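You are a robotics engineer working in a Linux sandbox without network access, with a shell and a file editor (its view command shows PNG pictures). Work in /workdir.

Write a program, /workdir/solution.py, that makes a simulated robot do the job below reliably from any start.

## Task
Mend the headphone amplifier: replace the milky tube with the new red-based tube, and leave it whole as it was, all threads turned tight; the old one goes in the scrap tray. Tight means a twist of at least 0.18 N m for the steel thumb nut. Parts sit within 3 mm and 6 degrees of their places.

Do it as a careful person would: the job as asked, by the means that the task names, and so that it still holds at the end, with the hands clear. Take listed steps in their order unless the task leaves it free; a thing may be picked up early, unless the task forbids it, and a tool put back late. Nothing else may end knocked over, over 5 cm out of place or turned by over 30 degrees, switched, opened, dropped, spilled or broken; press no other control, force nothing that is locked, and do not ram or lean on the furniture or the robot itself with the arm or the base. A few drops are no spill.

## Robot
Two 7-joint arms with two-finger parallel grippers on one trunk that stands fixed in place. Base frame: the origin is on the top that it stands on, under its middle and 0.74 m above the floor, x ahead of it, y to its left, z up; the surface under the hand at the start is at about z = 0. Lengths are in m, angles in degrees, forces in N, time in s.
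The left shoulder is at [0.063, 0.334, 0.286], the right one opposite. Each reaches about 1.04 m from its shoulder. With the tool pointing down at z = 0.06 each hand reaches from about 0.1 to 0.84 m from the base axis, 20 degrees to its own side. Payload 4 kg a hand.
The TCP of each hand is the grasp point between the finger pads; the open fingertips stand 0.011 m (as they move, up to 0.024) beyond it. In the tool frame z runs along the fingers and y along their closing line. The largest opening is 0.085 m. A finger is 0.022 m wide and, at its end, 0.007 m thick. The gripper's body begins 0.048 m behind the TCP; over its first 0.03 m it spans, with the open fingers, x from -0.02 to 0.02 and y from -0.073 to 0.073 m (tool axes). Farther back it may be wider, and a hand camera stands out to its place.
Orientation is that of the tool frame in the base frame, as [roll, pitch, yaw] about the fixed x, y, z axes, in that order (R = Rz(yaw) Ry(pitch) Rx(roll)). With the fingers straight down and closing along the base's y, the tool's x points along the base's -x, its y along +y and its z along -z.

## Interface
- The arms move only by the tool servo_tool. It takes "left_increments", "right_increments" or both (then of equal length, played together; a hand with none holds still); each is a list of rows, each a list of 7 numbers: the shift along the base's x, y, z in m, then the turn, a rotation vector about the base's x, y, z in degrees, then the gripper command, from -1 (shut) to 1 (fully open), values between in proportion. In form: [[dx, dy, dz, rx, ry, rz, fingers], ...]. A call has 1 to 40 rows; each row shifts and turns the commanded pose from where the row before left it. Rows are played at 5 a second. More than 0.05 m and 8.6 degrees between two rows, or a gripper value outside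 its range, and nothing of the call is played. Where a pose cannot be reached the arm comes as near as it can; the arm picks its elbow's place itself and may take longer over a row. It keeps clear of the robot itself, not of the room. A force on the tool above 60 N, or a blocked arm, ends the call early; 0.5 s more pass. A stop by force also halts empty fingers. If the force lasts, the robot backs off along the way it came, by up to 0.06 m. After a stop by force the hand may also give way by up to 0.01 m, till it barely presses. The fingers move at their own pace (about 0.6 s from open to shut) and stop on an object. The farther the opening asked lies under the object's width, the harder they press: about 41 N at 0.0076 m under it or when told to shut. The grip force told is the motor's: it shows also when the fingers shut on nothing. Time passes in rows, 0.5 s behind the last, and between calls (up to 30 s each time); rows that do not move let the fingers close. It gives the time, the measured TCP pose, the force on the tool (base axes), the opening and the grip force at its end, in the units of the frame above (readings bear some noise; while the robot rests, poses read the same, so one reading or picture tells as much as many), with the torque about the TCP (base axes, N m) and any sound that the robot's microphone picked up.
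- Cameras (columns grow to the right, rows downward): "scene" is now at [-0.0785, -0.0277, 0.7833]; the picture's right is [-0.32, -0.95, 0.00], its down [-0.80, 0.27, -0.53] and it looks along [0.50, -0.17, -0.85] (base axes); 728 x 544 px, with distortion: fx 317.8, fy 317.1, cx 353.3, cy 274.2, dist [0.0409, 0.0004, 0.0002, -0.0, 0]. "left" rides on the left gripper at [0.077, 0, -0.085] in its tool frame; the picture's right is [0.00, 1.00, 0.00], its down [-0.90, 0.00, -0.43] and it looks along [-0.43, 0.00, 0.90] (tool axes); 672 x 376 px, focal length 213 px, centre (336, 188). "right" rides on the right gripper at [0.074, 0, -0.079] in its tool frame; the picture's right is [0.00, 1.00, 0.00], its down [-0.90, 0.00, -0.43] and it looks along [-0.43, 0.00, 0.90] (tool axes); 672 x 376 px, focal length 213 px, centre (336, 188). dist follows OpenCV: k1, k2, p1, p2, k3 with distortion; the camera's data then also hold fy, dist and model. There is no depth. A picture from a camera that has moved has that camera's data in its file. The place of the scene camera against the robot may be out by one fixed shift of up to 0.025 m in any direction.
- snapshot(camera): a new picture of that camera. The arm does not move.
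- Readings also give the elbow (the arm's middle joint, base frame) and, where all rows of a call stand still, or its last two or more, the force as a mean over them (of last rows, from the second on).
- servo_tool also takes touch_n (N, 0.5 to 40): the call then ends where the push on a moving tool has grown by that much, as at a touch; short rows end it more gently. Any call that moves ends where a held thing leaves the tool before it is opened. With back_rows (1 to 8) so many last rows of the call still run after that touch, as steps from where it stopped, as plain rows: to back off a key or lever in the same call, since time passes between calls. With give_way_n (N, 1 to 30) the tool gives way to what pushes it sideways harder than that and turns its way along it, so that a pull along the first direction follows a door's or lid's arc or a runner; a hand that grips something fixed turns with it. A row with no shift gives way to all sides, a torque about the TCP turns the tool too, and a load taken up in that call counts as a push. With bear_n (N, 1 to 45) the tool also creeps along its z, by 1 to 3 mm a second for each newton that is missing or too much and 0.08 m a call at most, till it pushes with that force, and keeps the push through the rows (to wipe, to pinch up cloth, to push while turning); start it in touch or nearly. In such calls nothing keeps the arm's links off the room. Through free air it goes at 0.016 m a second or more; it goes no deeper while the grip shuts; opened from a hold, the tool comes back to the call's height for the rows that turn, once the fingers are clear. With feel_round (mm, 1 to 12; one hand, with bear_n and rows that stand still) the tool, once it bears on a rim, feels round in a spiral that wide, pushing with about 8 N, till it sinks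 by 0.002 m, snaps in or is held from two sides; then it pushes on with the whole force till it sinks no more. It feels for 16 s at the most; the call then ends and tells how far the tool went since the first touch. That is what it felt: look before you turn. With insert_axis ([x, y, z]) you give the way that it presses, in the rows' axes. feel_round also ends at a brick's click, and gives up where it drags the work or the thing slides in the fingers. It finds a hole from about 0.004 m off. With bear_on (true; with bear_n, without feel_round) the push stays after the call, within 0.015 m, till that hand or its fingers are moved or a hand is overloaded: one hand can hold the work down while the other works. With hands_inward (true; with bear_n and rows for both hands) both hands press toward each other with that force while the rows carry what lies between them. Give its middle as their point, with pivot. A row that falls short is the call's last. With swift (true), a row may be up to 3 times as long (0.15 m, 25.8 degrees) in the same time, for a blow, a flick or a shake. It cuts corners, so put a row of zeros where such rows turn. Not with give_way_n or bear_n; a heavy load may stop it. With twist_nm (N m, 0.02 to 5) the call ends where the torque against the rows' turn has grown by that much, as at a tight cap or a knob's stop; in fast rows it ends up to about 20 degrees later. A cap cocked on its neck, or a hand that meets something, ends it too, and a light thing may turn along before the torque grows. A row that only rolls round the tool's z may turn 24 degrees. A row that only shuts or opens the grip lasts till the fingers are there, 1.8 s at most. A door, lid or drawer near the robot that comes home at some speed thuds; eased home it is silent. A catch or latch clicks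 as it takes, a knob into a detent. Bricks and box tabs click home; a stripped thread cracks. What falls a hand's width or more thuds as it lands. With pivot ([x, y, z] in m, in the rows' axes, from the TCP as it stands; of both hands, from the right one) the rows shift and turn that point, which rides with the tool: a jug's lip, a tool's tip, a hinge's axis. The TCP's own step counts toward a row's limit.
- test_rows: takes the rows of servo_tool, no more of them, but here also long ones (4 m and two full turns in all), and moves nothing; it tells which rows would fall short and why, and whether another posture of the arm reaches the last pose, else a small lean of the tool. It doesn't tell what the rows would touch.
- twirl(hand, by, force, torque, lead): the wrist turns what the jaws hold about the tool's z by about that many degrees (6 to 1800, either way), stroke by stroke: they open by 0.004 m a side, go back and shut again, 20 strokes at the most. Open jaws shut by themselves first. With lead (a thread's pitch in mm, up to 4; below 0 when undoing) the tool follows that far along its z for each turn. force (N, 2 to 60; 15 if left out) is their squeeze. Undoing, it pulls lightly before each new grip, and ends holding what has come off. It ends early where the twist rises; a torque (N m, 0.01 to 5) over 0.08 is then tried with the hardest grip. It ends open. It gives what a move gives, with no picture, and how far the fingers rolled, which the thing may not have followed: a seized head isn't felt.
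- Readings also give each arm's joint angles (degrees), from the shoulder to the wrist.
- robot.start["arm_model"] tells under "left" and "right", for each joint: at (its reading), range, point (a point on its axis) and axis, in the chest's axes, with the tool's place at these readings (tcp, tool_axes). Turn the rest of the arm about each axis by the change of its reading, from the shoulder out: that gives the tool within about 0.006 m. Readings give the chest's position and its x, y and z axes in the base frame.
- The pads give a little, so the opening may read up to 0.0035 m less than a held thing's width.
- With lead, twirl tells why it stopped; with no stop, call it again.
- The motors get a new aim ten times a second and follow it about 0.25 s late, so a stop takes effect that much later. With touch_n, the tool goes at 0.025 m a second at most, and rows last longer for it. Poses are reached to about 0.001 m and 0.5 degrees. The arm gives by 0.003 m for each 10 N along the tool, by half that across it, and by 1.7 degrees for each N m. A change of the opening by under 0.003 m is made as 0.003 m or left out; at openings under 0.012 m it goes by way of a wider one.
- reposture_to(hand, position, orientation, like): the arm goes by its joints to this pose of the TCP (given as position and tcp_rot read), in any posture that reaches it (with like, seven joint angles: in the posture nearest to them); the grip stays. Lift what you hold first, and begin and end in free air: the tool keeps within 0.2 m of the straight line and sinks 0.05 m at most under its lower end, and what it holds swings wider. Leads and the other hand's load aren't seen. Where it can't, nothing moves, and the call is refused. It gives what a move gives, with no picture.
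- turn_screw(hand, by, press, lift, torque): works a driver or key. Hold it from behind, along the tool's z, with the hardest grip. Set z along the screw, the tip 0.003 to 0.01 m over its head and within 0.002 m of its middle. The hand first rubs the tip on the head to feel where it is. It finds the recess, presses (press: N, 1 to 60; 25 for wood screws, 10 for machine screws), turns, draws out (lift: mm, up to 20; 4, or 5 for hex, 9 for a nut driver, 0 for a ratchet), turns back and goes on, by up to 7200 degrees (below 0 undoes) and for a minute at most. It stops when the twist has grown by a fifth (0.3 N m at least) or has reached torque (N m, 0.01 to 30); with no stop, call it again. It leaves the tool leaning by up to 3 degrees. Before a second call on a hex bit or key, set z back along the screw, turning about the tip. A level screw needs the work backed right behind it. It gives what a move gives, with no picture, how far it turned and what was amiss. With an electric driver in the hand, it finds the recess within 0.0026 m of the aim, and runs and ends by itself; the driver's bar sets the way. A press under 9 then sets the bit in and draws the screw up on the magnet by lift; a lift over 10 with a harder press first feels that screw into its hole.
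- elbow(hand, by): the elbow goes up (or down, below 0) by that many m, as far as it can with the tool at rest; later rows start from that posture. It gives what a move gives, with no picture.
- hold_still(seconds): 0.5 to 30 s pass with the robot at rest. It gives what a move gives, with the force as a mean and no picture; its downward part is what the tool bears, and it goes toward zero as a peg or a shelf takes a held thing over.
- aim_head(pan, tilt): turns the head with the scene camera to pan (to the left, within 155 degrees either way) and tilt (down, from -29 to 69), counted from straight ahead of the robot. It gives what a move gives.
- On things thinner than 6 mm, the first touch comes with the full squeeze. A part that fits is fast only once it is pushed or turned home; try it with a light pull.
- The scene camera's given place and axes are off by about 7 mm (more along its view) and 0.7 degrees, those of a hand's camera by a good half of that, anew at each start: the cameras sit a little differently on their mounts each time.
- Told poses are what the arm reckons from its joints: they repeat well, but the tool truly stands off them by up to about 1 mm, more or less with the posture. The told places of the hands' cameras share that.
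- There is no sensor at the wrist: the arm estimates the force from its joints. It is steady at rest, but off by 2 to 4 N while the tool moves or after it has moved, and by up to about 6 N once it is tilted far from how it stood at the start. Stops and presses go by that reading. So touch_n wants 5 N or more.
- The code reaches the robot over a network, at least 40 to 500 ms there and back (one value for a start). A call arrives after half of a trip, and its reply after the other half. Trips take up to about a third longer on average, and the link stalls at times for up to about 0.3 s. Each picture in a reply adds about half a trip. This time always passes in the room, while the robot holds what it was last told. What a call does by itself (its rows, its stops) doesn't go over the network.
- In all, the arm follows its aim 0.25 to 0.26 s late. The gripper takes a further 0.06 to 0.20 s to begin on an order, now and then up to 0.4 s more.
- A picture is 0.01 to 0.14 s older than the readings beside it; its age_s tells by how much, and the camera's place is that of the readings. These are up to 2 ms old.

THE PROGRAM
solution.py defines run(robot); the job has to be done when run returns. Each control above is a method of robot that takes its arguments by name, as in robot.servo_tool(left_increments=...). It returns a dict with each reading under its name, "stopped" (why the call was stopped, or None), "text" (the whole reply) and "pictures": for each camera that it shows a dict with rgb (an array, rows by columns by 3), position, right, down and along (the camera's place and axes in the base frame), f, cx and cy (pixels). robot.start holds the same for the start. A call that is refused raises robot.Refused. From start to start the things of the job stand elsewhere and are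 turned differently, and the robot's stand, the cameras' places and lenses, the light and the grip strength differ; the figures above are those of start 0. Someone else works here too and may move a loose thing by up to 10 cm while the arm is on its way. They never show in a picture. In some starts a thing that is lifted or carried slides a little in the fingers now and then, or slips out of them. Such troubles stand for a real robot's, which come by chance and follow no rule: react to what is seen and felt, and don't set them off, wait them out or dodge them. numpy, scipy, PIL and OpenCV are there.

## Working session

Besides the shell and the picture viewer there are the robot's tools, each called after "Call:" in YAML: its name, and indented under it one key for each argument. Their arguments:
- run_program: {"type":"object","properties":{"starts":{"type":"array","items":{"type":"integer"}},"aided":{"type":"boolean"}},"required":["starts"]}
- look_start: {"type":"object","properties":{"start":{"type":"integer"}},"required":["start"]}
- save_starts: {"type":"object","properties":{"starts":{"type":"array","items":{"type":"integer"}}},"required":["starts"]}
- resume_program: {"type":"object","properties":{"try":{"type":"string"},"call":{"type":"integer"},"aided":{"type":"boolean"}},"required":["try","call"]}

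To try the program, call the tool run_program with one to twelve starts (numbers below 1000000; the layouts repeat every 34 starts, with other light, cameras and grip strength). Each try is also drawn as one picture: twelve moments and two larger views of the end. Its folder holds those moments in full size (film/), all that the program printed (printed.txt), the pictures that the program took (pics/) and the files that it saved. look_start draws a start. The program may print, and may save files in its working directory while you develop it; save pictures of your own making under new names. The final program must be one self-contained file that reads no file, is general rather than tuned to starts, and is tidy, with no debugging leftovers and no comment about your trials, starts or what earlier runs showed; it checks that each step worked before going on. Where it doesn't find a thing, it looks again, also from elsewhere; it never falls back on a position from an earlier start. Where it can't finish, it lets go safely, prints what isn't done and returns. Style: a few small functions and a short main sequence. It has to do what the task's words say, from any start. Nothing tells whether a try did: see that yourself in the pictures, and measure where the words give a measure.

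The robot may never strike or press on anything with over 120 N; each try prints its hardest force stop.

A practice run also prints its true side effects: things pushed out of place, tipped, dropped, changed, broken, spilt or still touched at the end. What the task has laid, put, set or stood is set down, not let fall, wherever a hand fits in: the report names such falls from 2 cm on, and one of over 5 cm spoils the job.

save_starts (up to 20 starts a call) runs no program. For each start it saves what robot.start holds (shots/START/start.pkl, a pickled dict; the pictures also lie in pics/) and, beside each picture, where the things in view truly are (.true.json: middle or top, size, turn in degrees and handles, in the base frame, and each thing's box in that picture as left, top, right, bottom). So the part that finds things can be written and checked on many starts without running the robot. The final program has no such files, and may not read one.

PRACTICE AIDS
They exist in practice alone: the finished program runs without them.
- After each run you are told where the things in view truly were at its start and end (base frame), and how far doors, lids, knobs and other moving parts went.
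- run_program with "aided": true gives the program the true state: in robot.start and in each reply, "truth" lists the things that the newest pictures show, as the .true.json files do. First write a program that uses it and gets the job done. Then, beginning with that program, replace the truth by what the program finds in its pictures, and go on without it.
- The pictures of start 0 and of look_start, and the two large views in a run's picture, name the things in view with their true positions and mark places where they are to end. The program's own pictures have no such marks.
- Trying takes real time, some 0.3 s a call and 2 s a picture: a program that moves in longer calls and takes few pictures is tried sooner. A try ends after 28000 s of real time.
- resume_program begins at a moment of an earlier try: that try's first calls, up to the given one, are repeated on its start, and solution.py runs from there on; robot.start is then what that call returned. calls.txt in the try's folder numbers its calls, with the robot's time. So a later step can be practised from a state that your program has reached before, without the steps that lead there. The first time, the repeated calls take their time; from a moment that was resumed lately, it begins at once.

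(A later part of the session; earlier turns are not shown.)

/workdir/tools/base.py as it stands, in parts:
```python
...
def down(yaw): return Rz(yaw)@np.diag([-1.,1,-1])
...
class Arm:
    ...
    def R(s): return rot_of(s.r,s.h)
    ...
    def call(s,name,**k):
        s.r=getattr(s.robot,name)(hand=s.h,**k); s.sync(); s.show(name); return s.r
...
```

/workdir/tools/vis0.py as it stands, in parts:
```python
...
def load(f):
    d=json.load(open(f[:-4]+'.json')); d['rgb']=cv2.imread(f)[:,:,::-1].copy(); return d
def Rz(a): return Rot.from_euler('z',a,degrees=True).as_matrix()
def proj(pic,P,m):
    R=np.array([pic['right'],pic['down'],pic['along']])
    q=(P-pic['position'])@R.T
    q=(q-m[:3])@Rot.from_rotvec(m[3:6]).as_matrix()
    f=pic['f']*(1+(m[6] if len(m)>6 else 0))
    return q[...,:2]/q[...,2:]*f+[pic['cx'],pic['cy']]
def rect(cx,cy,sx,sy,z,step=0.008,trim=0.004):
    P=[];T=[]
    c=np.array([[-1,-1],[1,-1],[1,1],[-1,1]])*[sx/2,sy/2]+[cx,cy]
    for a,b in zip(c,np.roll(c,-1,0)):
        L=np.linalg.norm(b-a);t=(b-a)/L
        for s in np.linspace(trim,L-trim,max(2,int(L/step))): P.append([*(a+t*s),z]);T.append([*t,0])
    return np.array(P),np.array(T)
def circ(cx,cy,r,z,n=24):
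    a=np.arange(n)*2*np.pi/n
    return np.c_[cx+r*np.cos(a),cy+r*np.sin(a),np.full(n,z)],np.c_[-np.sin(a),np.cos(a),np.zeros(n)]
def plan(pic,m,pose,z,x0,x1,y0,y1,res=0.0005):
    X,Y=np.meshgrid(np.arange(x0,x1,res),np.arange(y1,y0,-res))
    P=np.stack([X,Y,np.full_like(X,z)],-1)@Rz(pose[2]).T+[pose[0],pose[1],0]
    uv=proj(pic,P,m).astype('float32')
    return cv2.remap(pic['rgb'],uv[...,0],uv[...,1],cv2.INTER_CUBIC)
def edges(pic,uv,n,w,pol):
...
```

```bash
cd /workdir; cat > /tmp/m2.py <<'E'
import sys; sys.path.insert(0,'tools')
from vis0 import *
x0=np.load('/tmp/x0.npy'); m=x0[3:10]
def P_(run,*n): return [load(f'runs/{run}/pics/{k:03d}_left.png') for k in n]
def fitm(name,pics,fn,x,ws=(6,4,3,2,2),pose=x0[:3],sel=None):
    x=np.array(x,float)
    def W(x):
        parts=fn(x);P=np.vstack([p[0] for p in parts]);T=np.vstack([p[1] for p in parts])
        return P@Rz(pose[2]).T+[pose[0],pose[1],0],T@Rz(pose[2]).T
    for w in ws:
        obs=[];P,T=W(x)
        for p in pics:
            uv=proj(p,P,m);t=proj(p,P+T*1e-4,m)-uv;t/=np.linalg.norm(t,axis=1)[:,None];n=np.c_[-t[:,1],t[:,0]]
            off,ok=edges(p,uv,n,w,np.zeros(len(uv))); obs.append((uv+n*off[:,None],n,ok))
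        res=lambda x:np.concatenate([((proj(p,W(x)[0],m)-o[0])*o[1]).sum(1)[o[2]] for p,o in zip(pics,obs)])
        r=least_squares(res,x,loss='cauchy',f_scale=w/6,x_scale='jac');x=r.x
    print(name,np.round(x*1000,1),round(np.median(abs(r.fun)),2))
    return x
fitm('ring cx cy ro ri',P_('004_start0',11,16,33),lambda x:[circ(x[0],x[1],x[2],0.022),circ(x[0],x[1],x[3],0.022)],[0.25,-0.018,0.021,0.0105],(12,8,5,3,2))
fitm('socket cx cy ro ri z',P_('009_start0',278,280,266),lambda x:[circ(x[0],x[1],x[2],x[4]),circ(x[0],x[1],x[3],x[4])],[0,0,0.015,0.01,0.068],(3,2,2))
fitm('socket z=.068',P_('009_start0',278),lambda x:[circ(x[0],x[1],x[2],0.068),circ(x[0],x[1],x[3],0.068)],[0,0,0.015,0.01],(3,2,2))
fitm('shield cx cy ro ri',P_('009_start0',231,233),lambda x:[circ(x[0],x[1],x[2],.135),circ(x[0],x[1],x[3],.135)],[0,0,0.019,0.0085],(4,3,2,2))
fitm('cage hole',P_('008_start0',178),lambda x:[circ(x[0],x[1],x[2],.151)],[0.072,0,0.0045],(4,3,2,2))
fitm('bar hole',P_('009_start0',215),lambda x:[circ(x[0],x[1],x[2],.146)],[-0.072,0,0.0045],(3,2,2))
fitm('nut',P_('004_start0',25,27),lambda x:[circ(x[0],x[1],x[2],.166),circ(x[0],x[1],x[3],.166)],[0.072,0,0.013,0.003],(3,2,2))
def rr(cx,cy,sx,sy,z):
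    P,T=rect(0,0,0.07,0.06,0,0.005,0.012); return P*[sx/0.07,sy/0.06,0]+[cx,cy,z],T
fitm('transf',P_('004_start0',22,25,27)+P_('008_start0',194,196),lambda x:[rr(x[0],x[1],x[2],x[3],x[4]),rr(-x[0],x[1],x[2],x[3],x[4])],[0.052,0.078,0.072,0.054,0.115],(10,8,5,3,2))
def rt(cx,cy,sx,sy,z):
    P,T=rect(0,0,0.13,0.1,0,0.005,0.012); return P*[sx/0.13,sy/0.1,0]+[cx,cy,z],T
fitm('tray',P_('004_start0',22)+P_('008_start0',194,196,205),lambda x:[rt(x[0],x[1],x[2],x[3],0.035)],[-0.218,-0.008,0.13,0.1],(5,3,2))
p=P_('004_start0',16)[0]
a=plan(p,m,[0.315,0.068,-23+90],0.014,-0.045,0.045,-0.025,0.025,0.0001)
p=P_('004_start0',6)[0]
b=plan(p,m,[0.315,0.068,-23+90],0.014,-0.045,0.045,-0.025,0.025,0.0001)
s=np.hstack([a,b])[:,:,::-1].copy()
s=(255*(s/255.)**0.6).astype('uint8')
for k in range(0,1800,50): cv2.line(s,(k,0),(k,20 if k%100 else 40),(0,255,255),1)
for k in range(0,500,50): cv2.line(s,(0,k),(20,k),(0,255,255),1)
cv2.imwrite('view/a.png',s)
E
python3 /tmp/m2.py
```

```text
ring cx cy ro ri [247.5 -13.3  16.4  16.4] 1.05
socket cx cy ro ri z [-0.  -0.2 17.   9.1 63.5] 0.46
socket z=.068 [ 0.1 -1.3 16.5  9.6] 0.23
shield cx cy ro ri [ 0.1  0.4 18.8  8.5] 0.41
cage hole [71.6 -0.   3.4] 0.18
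bar hole [-72.4  -0.4   3.9] 0.2
nut [72.1 -0.  12.7  3.2] 0.21
transf [ 50.   78.3  67.9  46.4 112.6] 0.58
tray [-217.    -6.6  126.9   97.6] 0.28
```

View /workdir/view/a.png

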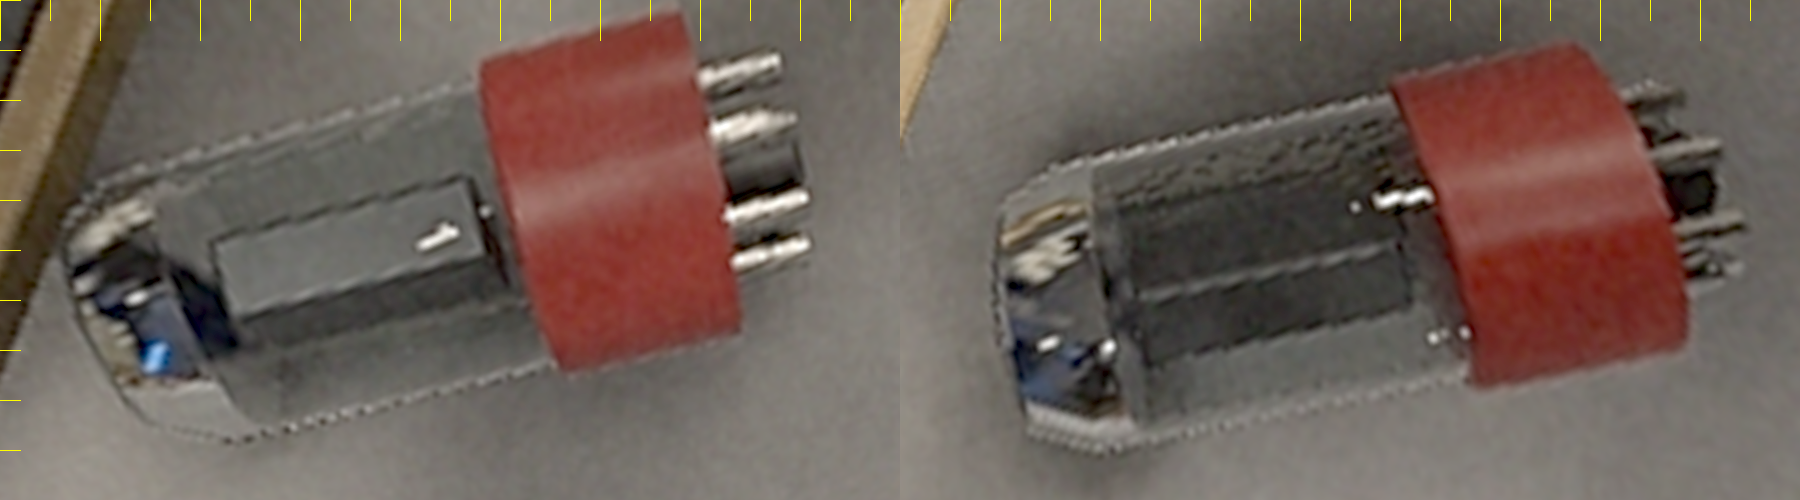

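```bash
cd /workdir; cat tools/base.py > solution.py; cat >> solution.py <<'E'
import re
def run(robot):
    a=Arm(robot,'left'); b=Arm(robot,'right')
    b.call('reposture_to',position=[0.05,-0.8,0.4],orientation=[180,0,90],like=[90,30,0,60,0,90,0])
    print(b.r['right_joint angles'])
    def test(arm,poses):
        rows=[];p,R=arm.cp,arm.cR
        for q,S in poses:
            rows.append([float(x) for x in (*(np.array(q)-p),*np.degrees(Rot.from_matrix(S@R.T).as_rotvec()),0)]);p,R=np.array(q),S
        return robot.test_rows(**{arm.h+'_increments':rows})['text']
    def probe(tag,start,end,yaw):
        start=np.array(start);end=np.array(end);n=int(round(np.linalg.norm(end-start)/0.005))
        t=test(a,[([0.3,0,0.25],down(yaw/2)),(start,down(yaw))]+[(start+(end-start)*(k+1)/n,down(yaw)) for k in range(n)])
        m=re.search(r'\(row (\d+): ([^;]*)',t)
        print(tag,yaw,(start+(end-start)*(int(m[1])-2)/n,m[2][:40]) if m else t)
    for z in (0.03,0.15,0.3):
        for yaw in (180,90,0):
            probe('trunk front',[0.22,0,z],[0.04,0,z],yaw)
    for yaw in (180,90,0):
        probe('trunk side',[0.06,-0.19,0.03],[0.06,-0.02,0.03],yaw)
    for z in (0.03,0.15,0.25):
        for yaw in (180,90):
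            probe('base front',[0.26,-0.33,z],[0.08,-0.33,z],yaw)
    for z in (0.03,0.15,0.25):
        for yaw in (180,90):
            probe('base side',[0.08,-0.13,z],[0.08,-0.31,z],yaw)
E
```

```text
(no output)
```

Call:
run_program:
  starts: [17]
  aided: true

```text
start 17: the program ran to its end; ended at 19 s after 25 calls; force stops 0; side effects: none; picture: runs/011_start17/film.png
truly, at the start (base frame, m): tube shield middle [0.183, -0.1, 0.097], turned -90.0 degrees; tube cage middle [0.183, -0.1, 0.105], turned -90.0 degrees; red-based tube middle [0.042, -0.167, 0.014], turned -23.0 degrees; steel thumb nut middle [0.183, -0.028, 0.158], turned -90.0 degrees; steel thumb nut middle [0.183, -0.172, 0.158], turned -90.0 degrees; scrap top [0.175, 0.118, 0.014], turned -90.0 degrees; amp leaflet middle [0.529, -0.483, 0.133], turned -93.0 degrees; blue tape carton middle [0.565, 0.16, 0.009], turned -93.0 degrees; headphone amplifier middle [0.215, -0.1, 0.085], turned -90.0 degrees; black project board middle [0.26, -0.1, 0.011], turned -90.0 degrees; red tape carton middle [0.57, 0.32, 0.009], turned -86.0 degrees; scrap tray middle [0.175, 0.118, 0.023], turned -90.0 degrees
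truly, at the end (base frame, m): tube shield middle [0.183, -0.1, 0.097], turned -90.0 degrees; tube cage middle [0.183, -0.1, 0.105], turned -90.0 degrees; red-based tube middle [0.042, -0.167, 0.014], turned -23.0 degrees; steel thumb nut middle [0.183, -0.028, 0.158], turned -90.0 degrees; steel thumb nut middle [0.183, -0.172, 0.158], turned -90.0 degrees; scrap top [0.175, 0.118, 0.014], turned -90.0 degrees; blue tape carton middle [0.565, 0.16, 0.009], turned -93.0 degrees; small brown tray middle [0.098, -0.768, 0.009], turned -90.0 degrees; headphone amplifier middle [0.215, -0.1, 0.085], turned -90.0 degrees; black project board middle [0.26, -0.1, 0.011], turned -90.0 degrees; red tape carton middle [0.57, 0.32, 0.009], turned -86.0 degrees; scrap tray middle [0.175, 0.118, 0.023], turned -90.0 degrees; yellow band t-shirt middle [0.273, -0.665, 0.035], its own corners (two of the hem, then the upper outer ends) [[0.193, -0.659, 0.002], [0.272, -0.639, 0.001], [0.291, -0.763, 0.001], [0.213, -0.592, 0.003]], the middle of its top edge [0.366, -0.717, 0.002], 18% lying open
reposture_to t 15.1 p [0.0498, -0.7998, 0.4002] [179.9, -0.1, 90.0] e [0. 0. 0.] F [0.1, 0.5, 0.4] T [-0.11, -0.03, 0.02] w 0.0853 0.1 q7 -152.3 
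[-54.9, 33.0, 74.6, 63.4, -32.8, 104.4, -152.3]
trunk front 180 (array([0.065, 0.   , 0.03 ]), "the arm would meet the robot's body")
trunk front 90 (array([0.105, 0.   , 0.03 ]), "the arm would meet the robot's body")
trunk front 0 (array([0.105, 0.   , 0.03 ]), "the arm would meet the robot's body")
trunk front 180 every row is in reach
trunk front 90 (array([0.065, 0.   , 0.15 ]), "the arm would meet the robot's body")
trunk front 0 (array([0.075, 0.   , 0.15 ]), "the arm would meet the robot's body")
trunk front 180 every row is in reach
trunk front 90 every row is in reach
trunk front 0 every row is in reach
trunk side 180 (array([ 0.06, -0.07,  0.03]), "the arm would meet the robot's body")
trunk side 90 (array([ 0.06, -0.19,  0.03]), "the arm would meet the robot's body")
trunk side 0 (array([ 0.06, -0.07,  0.03]), "the arm would meet the robot's body")
base front 180 (array([ 0.17, -0.33,  0.03]), 'the arm would meet the other arm')
base front 90 (array([ 0.19, -0.33,  0.03]), "the arm would meet the robot's body")
base front 180 (array([ 0.17, -0.33,  0.15]), 'the arm would meet the other arm')
base front 90 (array([ 0.19, -0.33,  0.15]), "the arm would meet the robot's body")
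base front 180 (array([ 0.26, -0.33,  0.25]), 'joint 4 at its end (1 is at the shoulder')
base front 90 (array([ 0.26, -0.33,  0.25]), 'joint 4 at its end (1 is at the shoulder')
base side 180 (array([ 0.08, -0.21,  0.03]), "the arm would meet the robot's body")
base side 90 (array([ 0.08 , -0.185,  0.03 ]), "the arm would meet the robot's body")
base side 180 (array([ 0.08, -0.21,  0.15]), "the arm would meet the robot's body")
base side 90 (array([ 0.08, -0.18,  0.15]), 'the arm would meet the other arm')
base side 180 (array([ 0.08, -0.2 ,  0.25]), 'the arm would meet the other arm')
base side 90 (array([ 0.08, -0.2 ,  0.25]), 'the arm would meet the other arm')
```

```bash
cd /workdir && ls -la . tools runs view | head -120 && cat tools/base.py && cat tools/vis0.py
```

```text
.:
total 40
drwxr-xr-x  8 agent agent 4096 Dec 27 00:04 .
drwxr-xr-x 22 root  root  4096 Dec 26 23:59 ..
drwxr-xr-x  2 agent agent 4096 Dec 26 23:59 pics
drwxr-xr-x 11 agent agent 4096 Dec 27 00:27 runs
drwxr-xr-x 36 agent agent 4096 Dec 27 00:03 shots
-rw-r--r--  1 agent agent 4672 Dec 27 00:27 solution.py
drwxr-xr-x  3 agent agent 4096 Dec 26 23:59 start0
drwxr-xr-x  2 agent agent 4096 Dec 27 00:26 tools
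drwxr-xr-x  2 agent agent 4096 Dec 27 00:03 view

runs:
total 44
drwxr-xr-x 11 agent agent 4096 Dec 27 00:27 .
drwxr-xr-x  8 agent agent 4096 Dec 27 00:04 ..
drwxr-xr-x  4 agent agent 4096 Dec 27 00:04 003_start3
drwxr-xr-x  4 agent agent 4096 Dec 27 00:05 004_start0
drwxr-xr-x  4 agent agent 4096 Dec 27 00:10 005_start0
drwxr-xr-x  4 agent agent 4096 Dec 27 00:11 006_start0
drwxr-xr-x  4 agent agent 4096 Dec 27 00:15 007_start0
drwxr-xr-x  4 agent agent 4096 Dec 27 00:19 008_start0
drwxr-xr-x  4 agent agent 4096 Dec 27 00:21 009_start0
drwxr-xr-x  4 agent agent 4096 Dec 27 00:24 010_start17
drwxr-xr-x  4 agent agent 4096 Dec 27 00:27 011_start17

tools:
total 24
drwxr-xr-x 2 agent agent 4096 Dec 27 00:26 .
drwxr-xr-x 8 agent agent 4096 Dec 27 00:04 ..
-rw-r--r-- 1 agent agent 3332 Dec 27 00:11 base.py
-rw-r--r-- 1 agent agent  803 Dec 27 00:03 sheet.py
-rw-r--r-- 1 agent agent 1410 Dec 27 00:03 summ.py
-rw-r--r-- 1 agent agent 2050 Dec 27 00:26 vis0.py

view:
total 836
drwxr-xr-x 2 agent agent   4096 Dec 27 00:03 .
drwxr-xr-x 8 agent agent   4096 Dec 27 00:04 ..
-rw-r--r-- 1 agent agent 843901 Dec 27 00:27 a.png
import numpy as np, cv2
from scipy.spatial.transform import Rotation as Rot
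np.set_printoptions(precision=4,suppress=True,linewidth=200)
def rot_of(r,h): return Rot.from_euler('xyz',r[h+'_tcp_rot'],degrees=True).as_matrix()
def Rz(a): return Rot.from_euler('z',a,degrees=True).as_matrix()
def down(yaw): return Rz(yaw)@np.diag([-1.,1,-1])
def gv(w): return float(np.clip(w/0.085*2-1,-1,1))
STD=('time_s','left_','right_','chest','head pan','left joints','right joints','truth')
class Arm:
    def __init__(s,robot,h,g=1.0):
        s.robot=robot; s.h=h; s.r=robot.start; s.g=g; s.sync(); s.L=None
    def sync(s): s.cp=s.p; s.cR=s.R
    @property
    def p(s): return np.array(s.r[s.h+'_position'],float)
    @property
    def R(s): return rot_of(s.r,s.h)
    @property
    def F(s): return np.array(s.r[s.h+'_ft_force'],float)
    @property
    def w(s): return s.r[s.h+'_grip_width']
    def show(s,tag=''):
        r=s.r;h=s.h
        print(tag,'t',r['time_s'],'p',r[h+'_position'],r[h+'_tcp_rot'],'e',np.round((s.p-s.cp)*1000,1),'F',r[h+'_ft_force'],'T',r[h+'_ft_torque'],'w',r[h+'_grip_width'],r[h+'_finger_force'],'q7',r[h+'_joint angles'][6],[l for l in r['text'].split('\n') if not l.startswith(STD)] or '')
    def rows(s,p,R,step=0.04,ang=8,g=None):
        d=np.array(p)-s.cp; rv=np.degrees(Rot.from_matrix(R@s.cR.T).as_rotvec())
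        n=max(1,int(np.ceil(max(np.linalg.norm(d)/step,np.linalg.norm(rv)/ang))))
        return [[*(d/n),*(rv/n),s.g if g is None else g] for _ in range(n)]
    def servo(s,rows,tag='',**k):
        rows=[[float(x) for x in r] for r in rows]
        for i in range(0,len(rows),40):
            s.r=s.robot.servo_tool(**{s.h+'_increments':rows[i:i+40]},**k)
            for r in rows[i:i+40]:
                s.cp=s.cp+r[:3]; s.cR=Rot.from_rotvec(np.radians(r[3:6])).as_matrix()@s.cR
            s.show(tag)
            if s.r['stopped'] or 'out of reach' in s.r['text'] or 'bear_n' in k or 'give_way_n' in k: s.sync(); break
        return s.r
    def go(s,p,R=None,step=0.04,tag='',ang=8,**k):
        R=s.cR if R is None else R
        return s.servo(s.rows(p,R,step,ang),tag,**k)
    def by(s,d,step=0.04,tag='',**k): return s.go(s.cp+d,None,step,tag,**k)
    def turn(s,ang,dz=0,per=23,tag='turn',**k):
        n=int(np.ceil(abs(ang)/per))
        return s.servo([[0,0,dz/n,0,0,ang/n,s.g]]*n,tag,**k)
    def grip(s,w,n=1,tag='grip'):
        s.g=gv(w); return s.servo([[0]*6+[s.g]]*n,tag)
    def call(s,name,**k):
        s.r=getattr(s.robot,name)(hand=s.h,**k); s.sync(); s.show(name); return s.r
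    def snap(s,names=(),cam=None):
        r=s.robot.snapshot(camera=cam or s.h)
        for t in r.get('truth',[]):
            if any(n in t['name'] for n in names): print('   ',{k:v for k,v in t.items() if k not in ('box',)})
        return r
    def truth(s,name):
        return [t for t in s.r.get('truth',[]) if name in t['name']]
    def cam_to(s,pos,look,hint):
        a=np.array(look,float)-pos; a/=np.linalg.norm(a)
        d=np.array(hint,float); d-=a*(d@a); d/=np.linalg.norm(d)
        C=np.stack([np.cross(d,a),d,a],1)
        Ct=np.array([[0,1,0],[-0.903,0,-0.43],[-0.43,0,0.903]]).T
        R=Rot.from_matrix(C@Ct.T).as_matrix()
        return np.array(pos)-R@np.array([0.075,0,-0.082]),R
O=np.array([0.3655,-0.129,0]); Y=135
L=lambda x,y,z: O+Rz(Y)@np.array([x,y,z])
import json,glob,numpy as np,cv2
from scipy.spatial.transform import Rotation as Rot
from scipy.optimize import least_squares
from scipy.ndimage import map_coordinates
np.set_printoptions(precision=4,suppress=True,linewidth=200)
def load(f):
    d=json.load(open(f[:-4]+'.json')); d['rgb']=cv2.imread(f)[:,:,::-1].copy(); return d
def Rz(a): return Rot.from_euler('z',a,degrees=True).as_matrix()
def proj(pic,P,m):
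    R=np.array([pic['right'],pic['down'],pic['along']])
    q=(P-pic['position'])@R.T
    q=(q-m[:3])@Rot.from_rotvec(m[3:6]).as_matrix()
    f=pic['f']*(1+(m[6] if len(m)>6 else 0))
    return q[...,:2]/q[...,2:]*f+[pic['cx'],pic['cy']]
def rect(cx,cy,sx,sy,z,step=0.008,trim=0.004):
    P=[];T=[]
    c=np.array([[-1,-1],[1,-1],[1,1],[-1,1]])*[sx/2,sy/2]+[cx,cy]
    for a,b in zip(c,np.roll(c,-1,0)):
        L=np.linalg.norm(b-a);t=(b-a)/L
        for s in np.linspace(trim,L-trim,max(2,int(L/step))): P.append([*(a+t*s),z]);T.append([*t,0])
    return np.array(P),np.array(T)
def circ(cx,cy,r,z,n=24):
    a=np.arange(n)*2*np.pi/n
    return np.c_[cx+r*np.cos(a),cy+r*np.sin(a),np.full(n,z)],np.c_[-np.sin(a),np.cos(a),np.zeros(n)]
def plan(pic,m,pose,z,x0,x1,y0,y1,res=0.0005):
    X,Y=np.meshgrid(np.arange(x0,x1,res),np.arange(y1,y0,-res))
    P=np.stack([X,Y,np.full_like(X,z)],-1)@Rz(pose[2]).T+[pose[0],pose[1],0]
    uv=proj(pic,P,m).astype('float32')
    return cv2.remap(pic['rgb'],uv[...,0],uv[...,1],cv2.INTER_CUBIC)
def edges(pic,uv,n,w,pol):
    s=np.arange(-w,w+.01,.5)
    g=uv[:,None]+s[None,:,None]*n[:,None]
    im=cv2.GaussianBlur(pic['rgb'].astype('float32'),(0,0),0.7)
    pr=cv2.remap(im,g[...,0].astype('float32'),g[...,1].astype('float32'),cv2.INTER_LINEAR)
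    d=np.gradient(pr,axis=1)
    e=np.where(pol[:,None]==0,np.linalg.norm(d,axis=2),pol[:,None]*d.sum(2)/1.73)
    k=np.clip(e.argmax(1),1,len(s)-2);i=np.arange(len(k))
    a,b,c=e[i,k-1],e[i,k],e[i,k+1]
    off=s[k]+.5*np.clip((a-c)/(2*(a-2*b+c)-1e-9),-.5,.5)
    ok=(b>2)&(uv[:,0]>w)&(uv[:,0]<672-w)&(uv[:,1]>w)&(uv[:,1]<376-w)
    return off,ok
```

```bash
cd /workdir && cat /tmp/m1.py; cat solution.py | head -80; cat tools/sheet.py; cat tools/summ.py
```

```text
import sys; sys.path.insert(0,'tools')
from vis0 import *
fs=[f for f in sorted(glob.glob('runs/004_start0/pics/*_left.png')) if f[-12:-9] in('022','025','027','030','033')]
pics=[load(f) for f in fs]
def model(x):
    parts=[(rect(0,0.0775,0.58-2*x[0],0.27-2*x[0],0.010,0.015),1),(rect(0,0,0.178,0.056,0.151),0),(circ(0.072,0,0.0128,0.166),0),(circ(-0.072,0,0.0128,0.166),0),(rect(0,0.0325,0.22-2*x[1],0.15-2*x[1],0.0585),-1)]
    return np.vstack([p[0][0] for p in parts]),np.vstack([p[0][1] for p in parts]),np.concatenate([np.full(len(p[0][0]),p[1]) for p in parts])
x=np.r_[0.3657,-0.129,135,np.zeros(7),0.004,0.0,0,0]
n0=len(model(x[10:])[0])
def W(x):
    P,T,pol=model(np.array([0.004,0.]))
    P=P.copy()
    # insets
    N=np.c_[T[:,1],-T[:,0],T[:,2]]
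    P[pol==1]-=N[pol==1]*(x[10]-0.004); P[pol==-1]-=N[pol==-1]*x[11]
    P[pol==1,1]+=x[12]; P[pol==-1,1]+=x[13]
    return P@Rz(x[2]).T+[x[0],x[1],0],T@Rz(x[2]).T,pol,N@Rz(x[2]).T
for w in (10,8,6,4,3,2,2):
    obs=[]
    P,T,pol,N=W(x)
    for p in pics:
        uv=proj(p,P,x[3:10]);t=proj(p,P+T*1e-4,x[3:10])-uv;t/=np.linalg.norm(t,axis=1)[:,None]
        n=np.c_[-t[:,1],t[:,0]]; n*=np.sign(((proj(p,P+N*1e-4,x[3:10])-uv)*n).sum(1))[:,None]
        off,ok=edges(p,uv,n,w,pol); obs.append((uv+n*off[:,None],n,ok))
    def res(x):
        P=W(x)[0]
        return np.concatenate([((proj(p,P,x[3:10])-o[0])*o[1]).sum(1)[o[2]] for p,o in zip(pics,obs)]+[x[9:10]*1e4*(w>2)])
    r=least_squares(res,x,loss='cauchy',f_scale=w/6,x_scale='jac');x=r.x
    print(w,x[:3],x[3:6]*1000,np.degrees(x[6:9]),x[9:],np.median(abs(r.fun)),len(r.fun))
np.save('/tmp/x0.npy',x)
import numpy as np, cv2
from scipy.spatial.transform import Rotation as Rot
np.set_printoptions(precision=4,suppress=True,linewidth=200)
def rot_of(r,h): return Rot.from_euler('xyz',r[h+'_tcp_rot'],degrees=True).as_matrix()
def Rz(a): return Rot.from_euler('z',a,degrees=True).as_matrix()
def down(yaw): return Rz(yaw)@np.diag([-1.,1,-1])
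def gv(w): return float(np.clip(w/0.085*2-1,-1,1))
STD=('time_s','left_','right_','chest','head pan','left joints','right joints','truth')
class Arm:
    def __init__(s,robot,h,g=1.0):
        s.robot=robot; s.h=h; s.r=robot.start; s.g=g; s.sync(); s.L=None
    def sync(s): s.cp=s.p; s.cR=s.R
    @property
    def p(s): return np.array(s.r[s.h+'_position'],float)
    @property
    def R(s): return rot_of(s.r,s.h)
    @property
    def F(s): return np.array(s.r[s.h+'_ft_force'],float)
    @property
    def w(s): return s.r[s.h+'_grip_width']
    def show(s,tag=''):
        r=s.r;h=s.h
        print(tag,'t',r['time_s'],'p',r[h+'_position'],r[h+'_tcp_rot'],'e',np.round((s.p-s.cp)*1000,1),'F',r[h+'_ft_force'],'T',r[h+'_ft_torque'],'w',r[h+'_grip_width'],r[h+'_finger_force'],'q7',r[h+'_joint angles'][6],[l for l in r['text'].split('\n') if not l.startswith(STD)] or '')
    def rows(s,p,R,step=0.04,ang=8,g=None):
        d=np.array(p)-s.cp; rv=np.degrees(Rot.from_matrix(R@s.cR.T).as_rotvec())
        n=max(1,int(np.ceil(max(np.linalg.norm(d)/step,np.linalg.norm(rv)/ang))))
        return [[*(d/n),*(rv/n),s.g if g is None else g] for _ in range(n)]
    def servo(s,rows,tag='',**k):
        rows=[[float(x) for x in r] for r in rows]
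        for i in range(0,len(rows),40):
            s.r=s.robot.servo_tool(**{s.h+'_increments':rows[i:i+40]},**k)
            for r in rows[i:i+40]:
                s.cp=s.cp+r[:3]; s.cR=Rot.from_rotvec(np.radians(r[3:6])).as_matrix()@s.cR
            s.show(tag)
            if s.r['stopped'] or 'out of reach' in s.r['text'] or 'bear_n' in k or 'give_way_n' in k: s.sync(); break
        return s.r
    def go(s,p,R=None,step=0.04,tag='',ang=8,**k):
        R=s.cR if R is None else R
        return s.servo(s.rows(p,R,step,ang),tag,**k)
    def by(s,d,step=0.04,tag='',**k): return s.go(s.cp+d,None,step,tag,**k)
    def turn(s,ang,dz=0,per=23,tag='turn',**k):
        n=int(np.ceil(abs(ang)/per))
        return s.servo([[0,0,dz/n,0,0,ang/n,s.g]]*n,tag,**k)
    def grip(s,w,n=1,tag='grip'):
        s.g=gv(w); return s.servo([[0]*6+[s.g]]*n,tag)
    def call(s,name,**k):
        s.r=getattr(s.robot,name)(hand=s.h,**k); s.sync(); s.show(name); return s.r
    def snap(s,names=(),cam=None):
        r=s.robot.snapshot(camera=cam or s.h)
        for t in r.get('truth',[]):
            if any(n in t['name'] for n in names): print('   ',{k:v for k,v in t.items() if k not in ('box',)})
        return r
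    def truth(s,name):
        return [t for t in s.r.get('truth',[]) if name in t['name']]
    def cam_to(s,pos,look,hint):
        a=np.array(look,float)-pos; a/=np.linalg.norm(a)
        d=np.array(hint,float); d-=a*(d@a); d/=np.linalg.norm(d)
        C=np.stack([np.cross(d,a),d,a],1)
        Ct=np.array([[0,1,0],[-0.903,0,-0.43],[-0.43,0,0.903]]).T
        R=Rot.from_matrix(C@Ct.T).as_matrix()
        return np.array(pos)-R@np.array([0.075,0,-0.082]),R
O=np.array([0.3655,-0.129,0]); Y=135
L=lambda x,y,z: O+Rz(Y)@np.array([x,y,z])
import re
def run(robot):
    a=Arm(robot,'left'); b=Arm(robot,'right')
    b.call('reposture_to',position=[0.05,-0.8,0.4],orientation=[180,0,90],like=[90,30,0,60,0,90,0])
    print(b.r['right_joint angles'])
    def test(arm,poses):
        rows=[];p,R=arm.cp,arm.cR
        for q,S in poses:
            rows.append([float(x) for x in (*(np.array(q)-p),*np.degrees(Rot.from_matrix(S@R.T).as_rotvec()),0)]);p,R=np.array(q),S
        return robot.test_rows(**{arm.h+'_increments':rows})['text']
    def probe(tag,start,end,yaw):
        start=np.array(start);end=np.array(end);n=int(round(np.linalg.norm(end-start)/0.005))
        t=test(a,[([0.3,0,0.25],down(yaw/2)),(start,down(yaw))]+[(start+(end-start)*(k+1)/n,down(yaw)) for k in range(n)])
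        m=re.search(r'\(row (\d+): ([^;]*)',t)
        print(tag,yaw,(start+(end-start)*(int(m[1])-2)/n,m[2][:40]) if m else t)
    for z in (0.03,0.15,0.3):
        for yaw in (180,90,0):
import sys,cv2,numpy as np
def sheet(files,out,cols=2,scale=1.0,labels=None):
    ims=[cv2.imread(f) if isinstance(f,str) else f for f in files]
    h=max(i.shape[0] for i in ims);w=max(i.shape[1] for i in ims)
    rows=(len(ims)+cols-1)//cols
    S=np.zeros((rows*h,cols*w,3),np.uint8)
    for k,i in enumerate(ims):
        i=i.copy()
        lab=labels[k] if labels else (files[k][-28:] if isinstance(files[k],str) else str(k))
        cv2.putText(i,lab,(3,12),0,0.4,(0,255,255),1)
        S[(k//cols)*h:(k//cols)*h+i.shape[0],(k%cols)*w:(k%cols)*w+i.shape[1]]=i
    if scale!=1: S=cv2.resize(S,None,fx=scale,fy=scale,interpolation=cv2.INTER_AREA if scale<1 else cv2.INTER_CUBIC)
    cv2.imwrite(out,S)
if __name__=='__main__':
    sheet(sys.argv[4:],sys.argv[1],int(sys.argv[2]),float(sys.argv[3]))
import json,pickle,sys,glob,os
import numpy as np
for s in sorted(int(x) for x in os.listdir('shots')):
    seen=set()
    things=[]
    for c in ['scene','right','left']:
        for t in json.load(open(f'shots/{s}/pics/000_{c}.true.json'))['things']:
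            k=(t['name'],str(t.get('centre',t.get('top'))))
            if k in seen: continue
            seen.add(k); things.append(t)
    d=pickle.load(open(f'shots/{s}/start.pkl','rb'))
    g=lambda n:[t for t in things if t['name']==n]
    cg=g('tube cage')[0]; c=np.array(cg['centre'][:2]); a=np.radians(cg['yaw']); R=np.array([[np.cos(a),np.sin(a)],[-np.sin(a),np.cos(a)]])
    loc=lambda t:np.round(R@(np.array(t.get('centre',t.get('top'))[:2])-c),3).tolist()
    o=f"{s} cage {cg['centre']} {cg['yaw']} "
    for n in ['red-based tube']:
        for t in g(n): o+=f"| tube {t['centre']} {t['yaw']} loc {loc(t)} "
    for n in ['scrap','headphone amplifier','black project board']:
        for t in g(n): o+=f"| {n[:5]} {loc(t)} {t['yaw']-cg['yaw']:.0f}"
    print(o)
    for t in things:
        if 'size' not in t: print('      ',t)
    names=set(t['name'] for t in things)-{'tube shield','tube cage','red-based tube','steel thumb nut','scrap','headphone amplifier','black project board','scrap tray','output tube','blue tape carton','red tape carton'}
    print('     ',[(t['name'],loc(t)) for t in things if t['name'] in names and 'size' in t])
```

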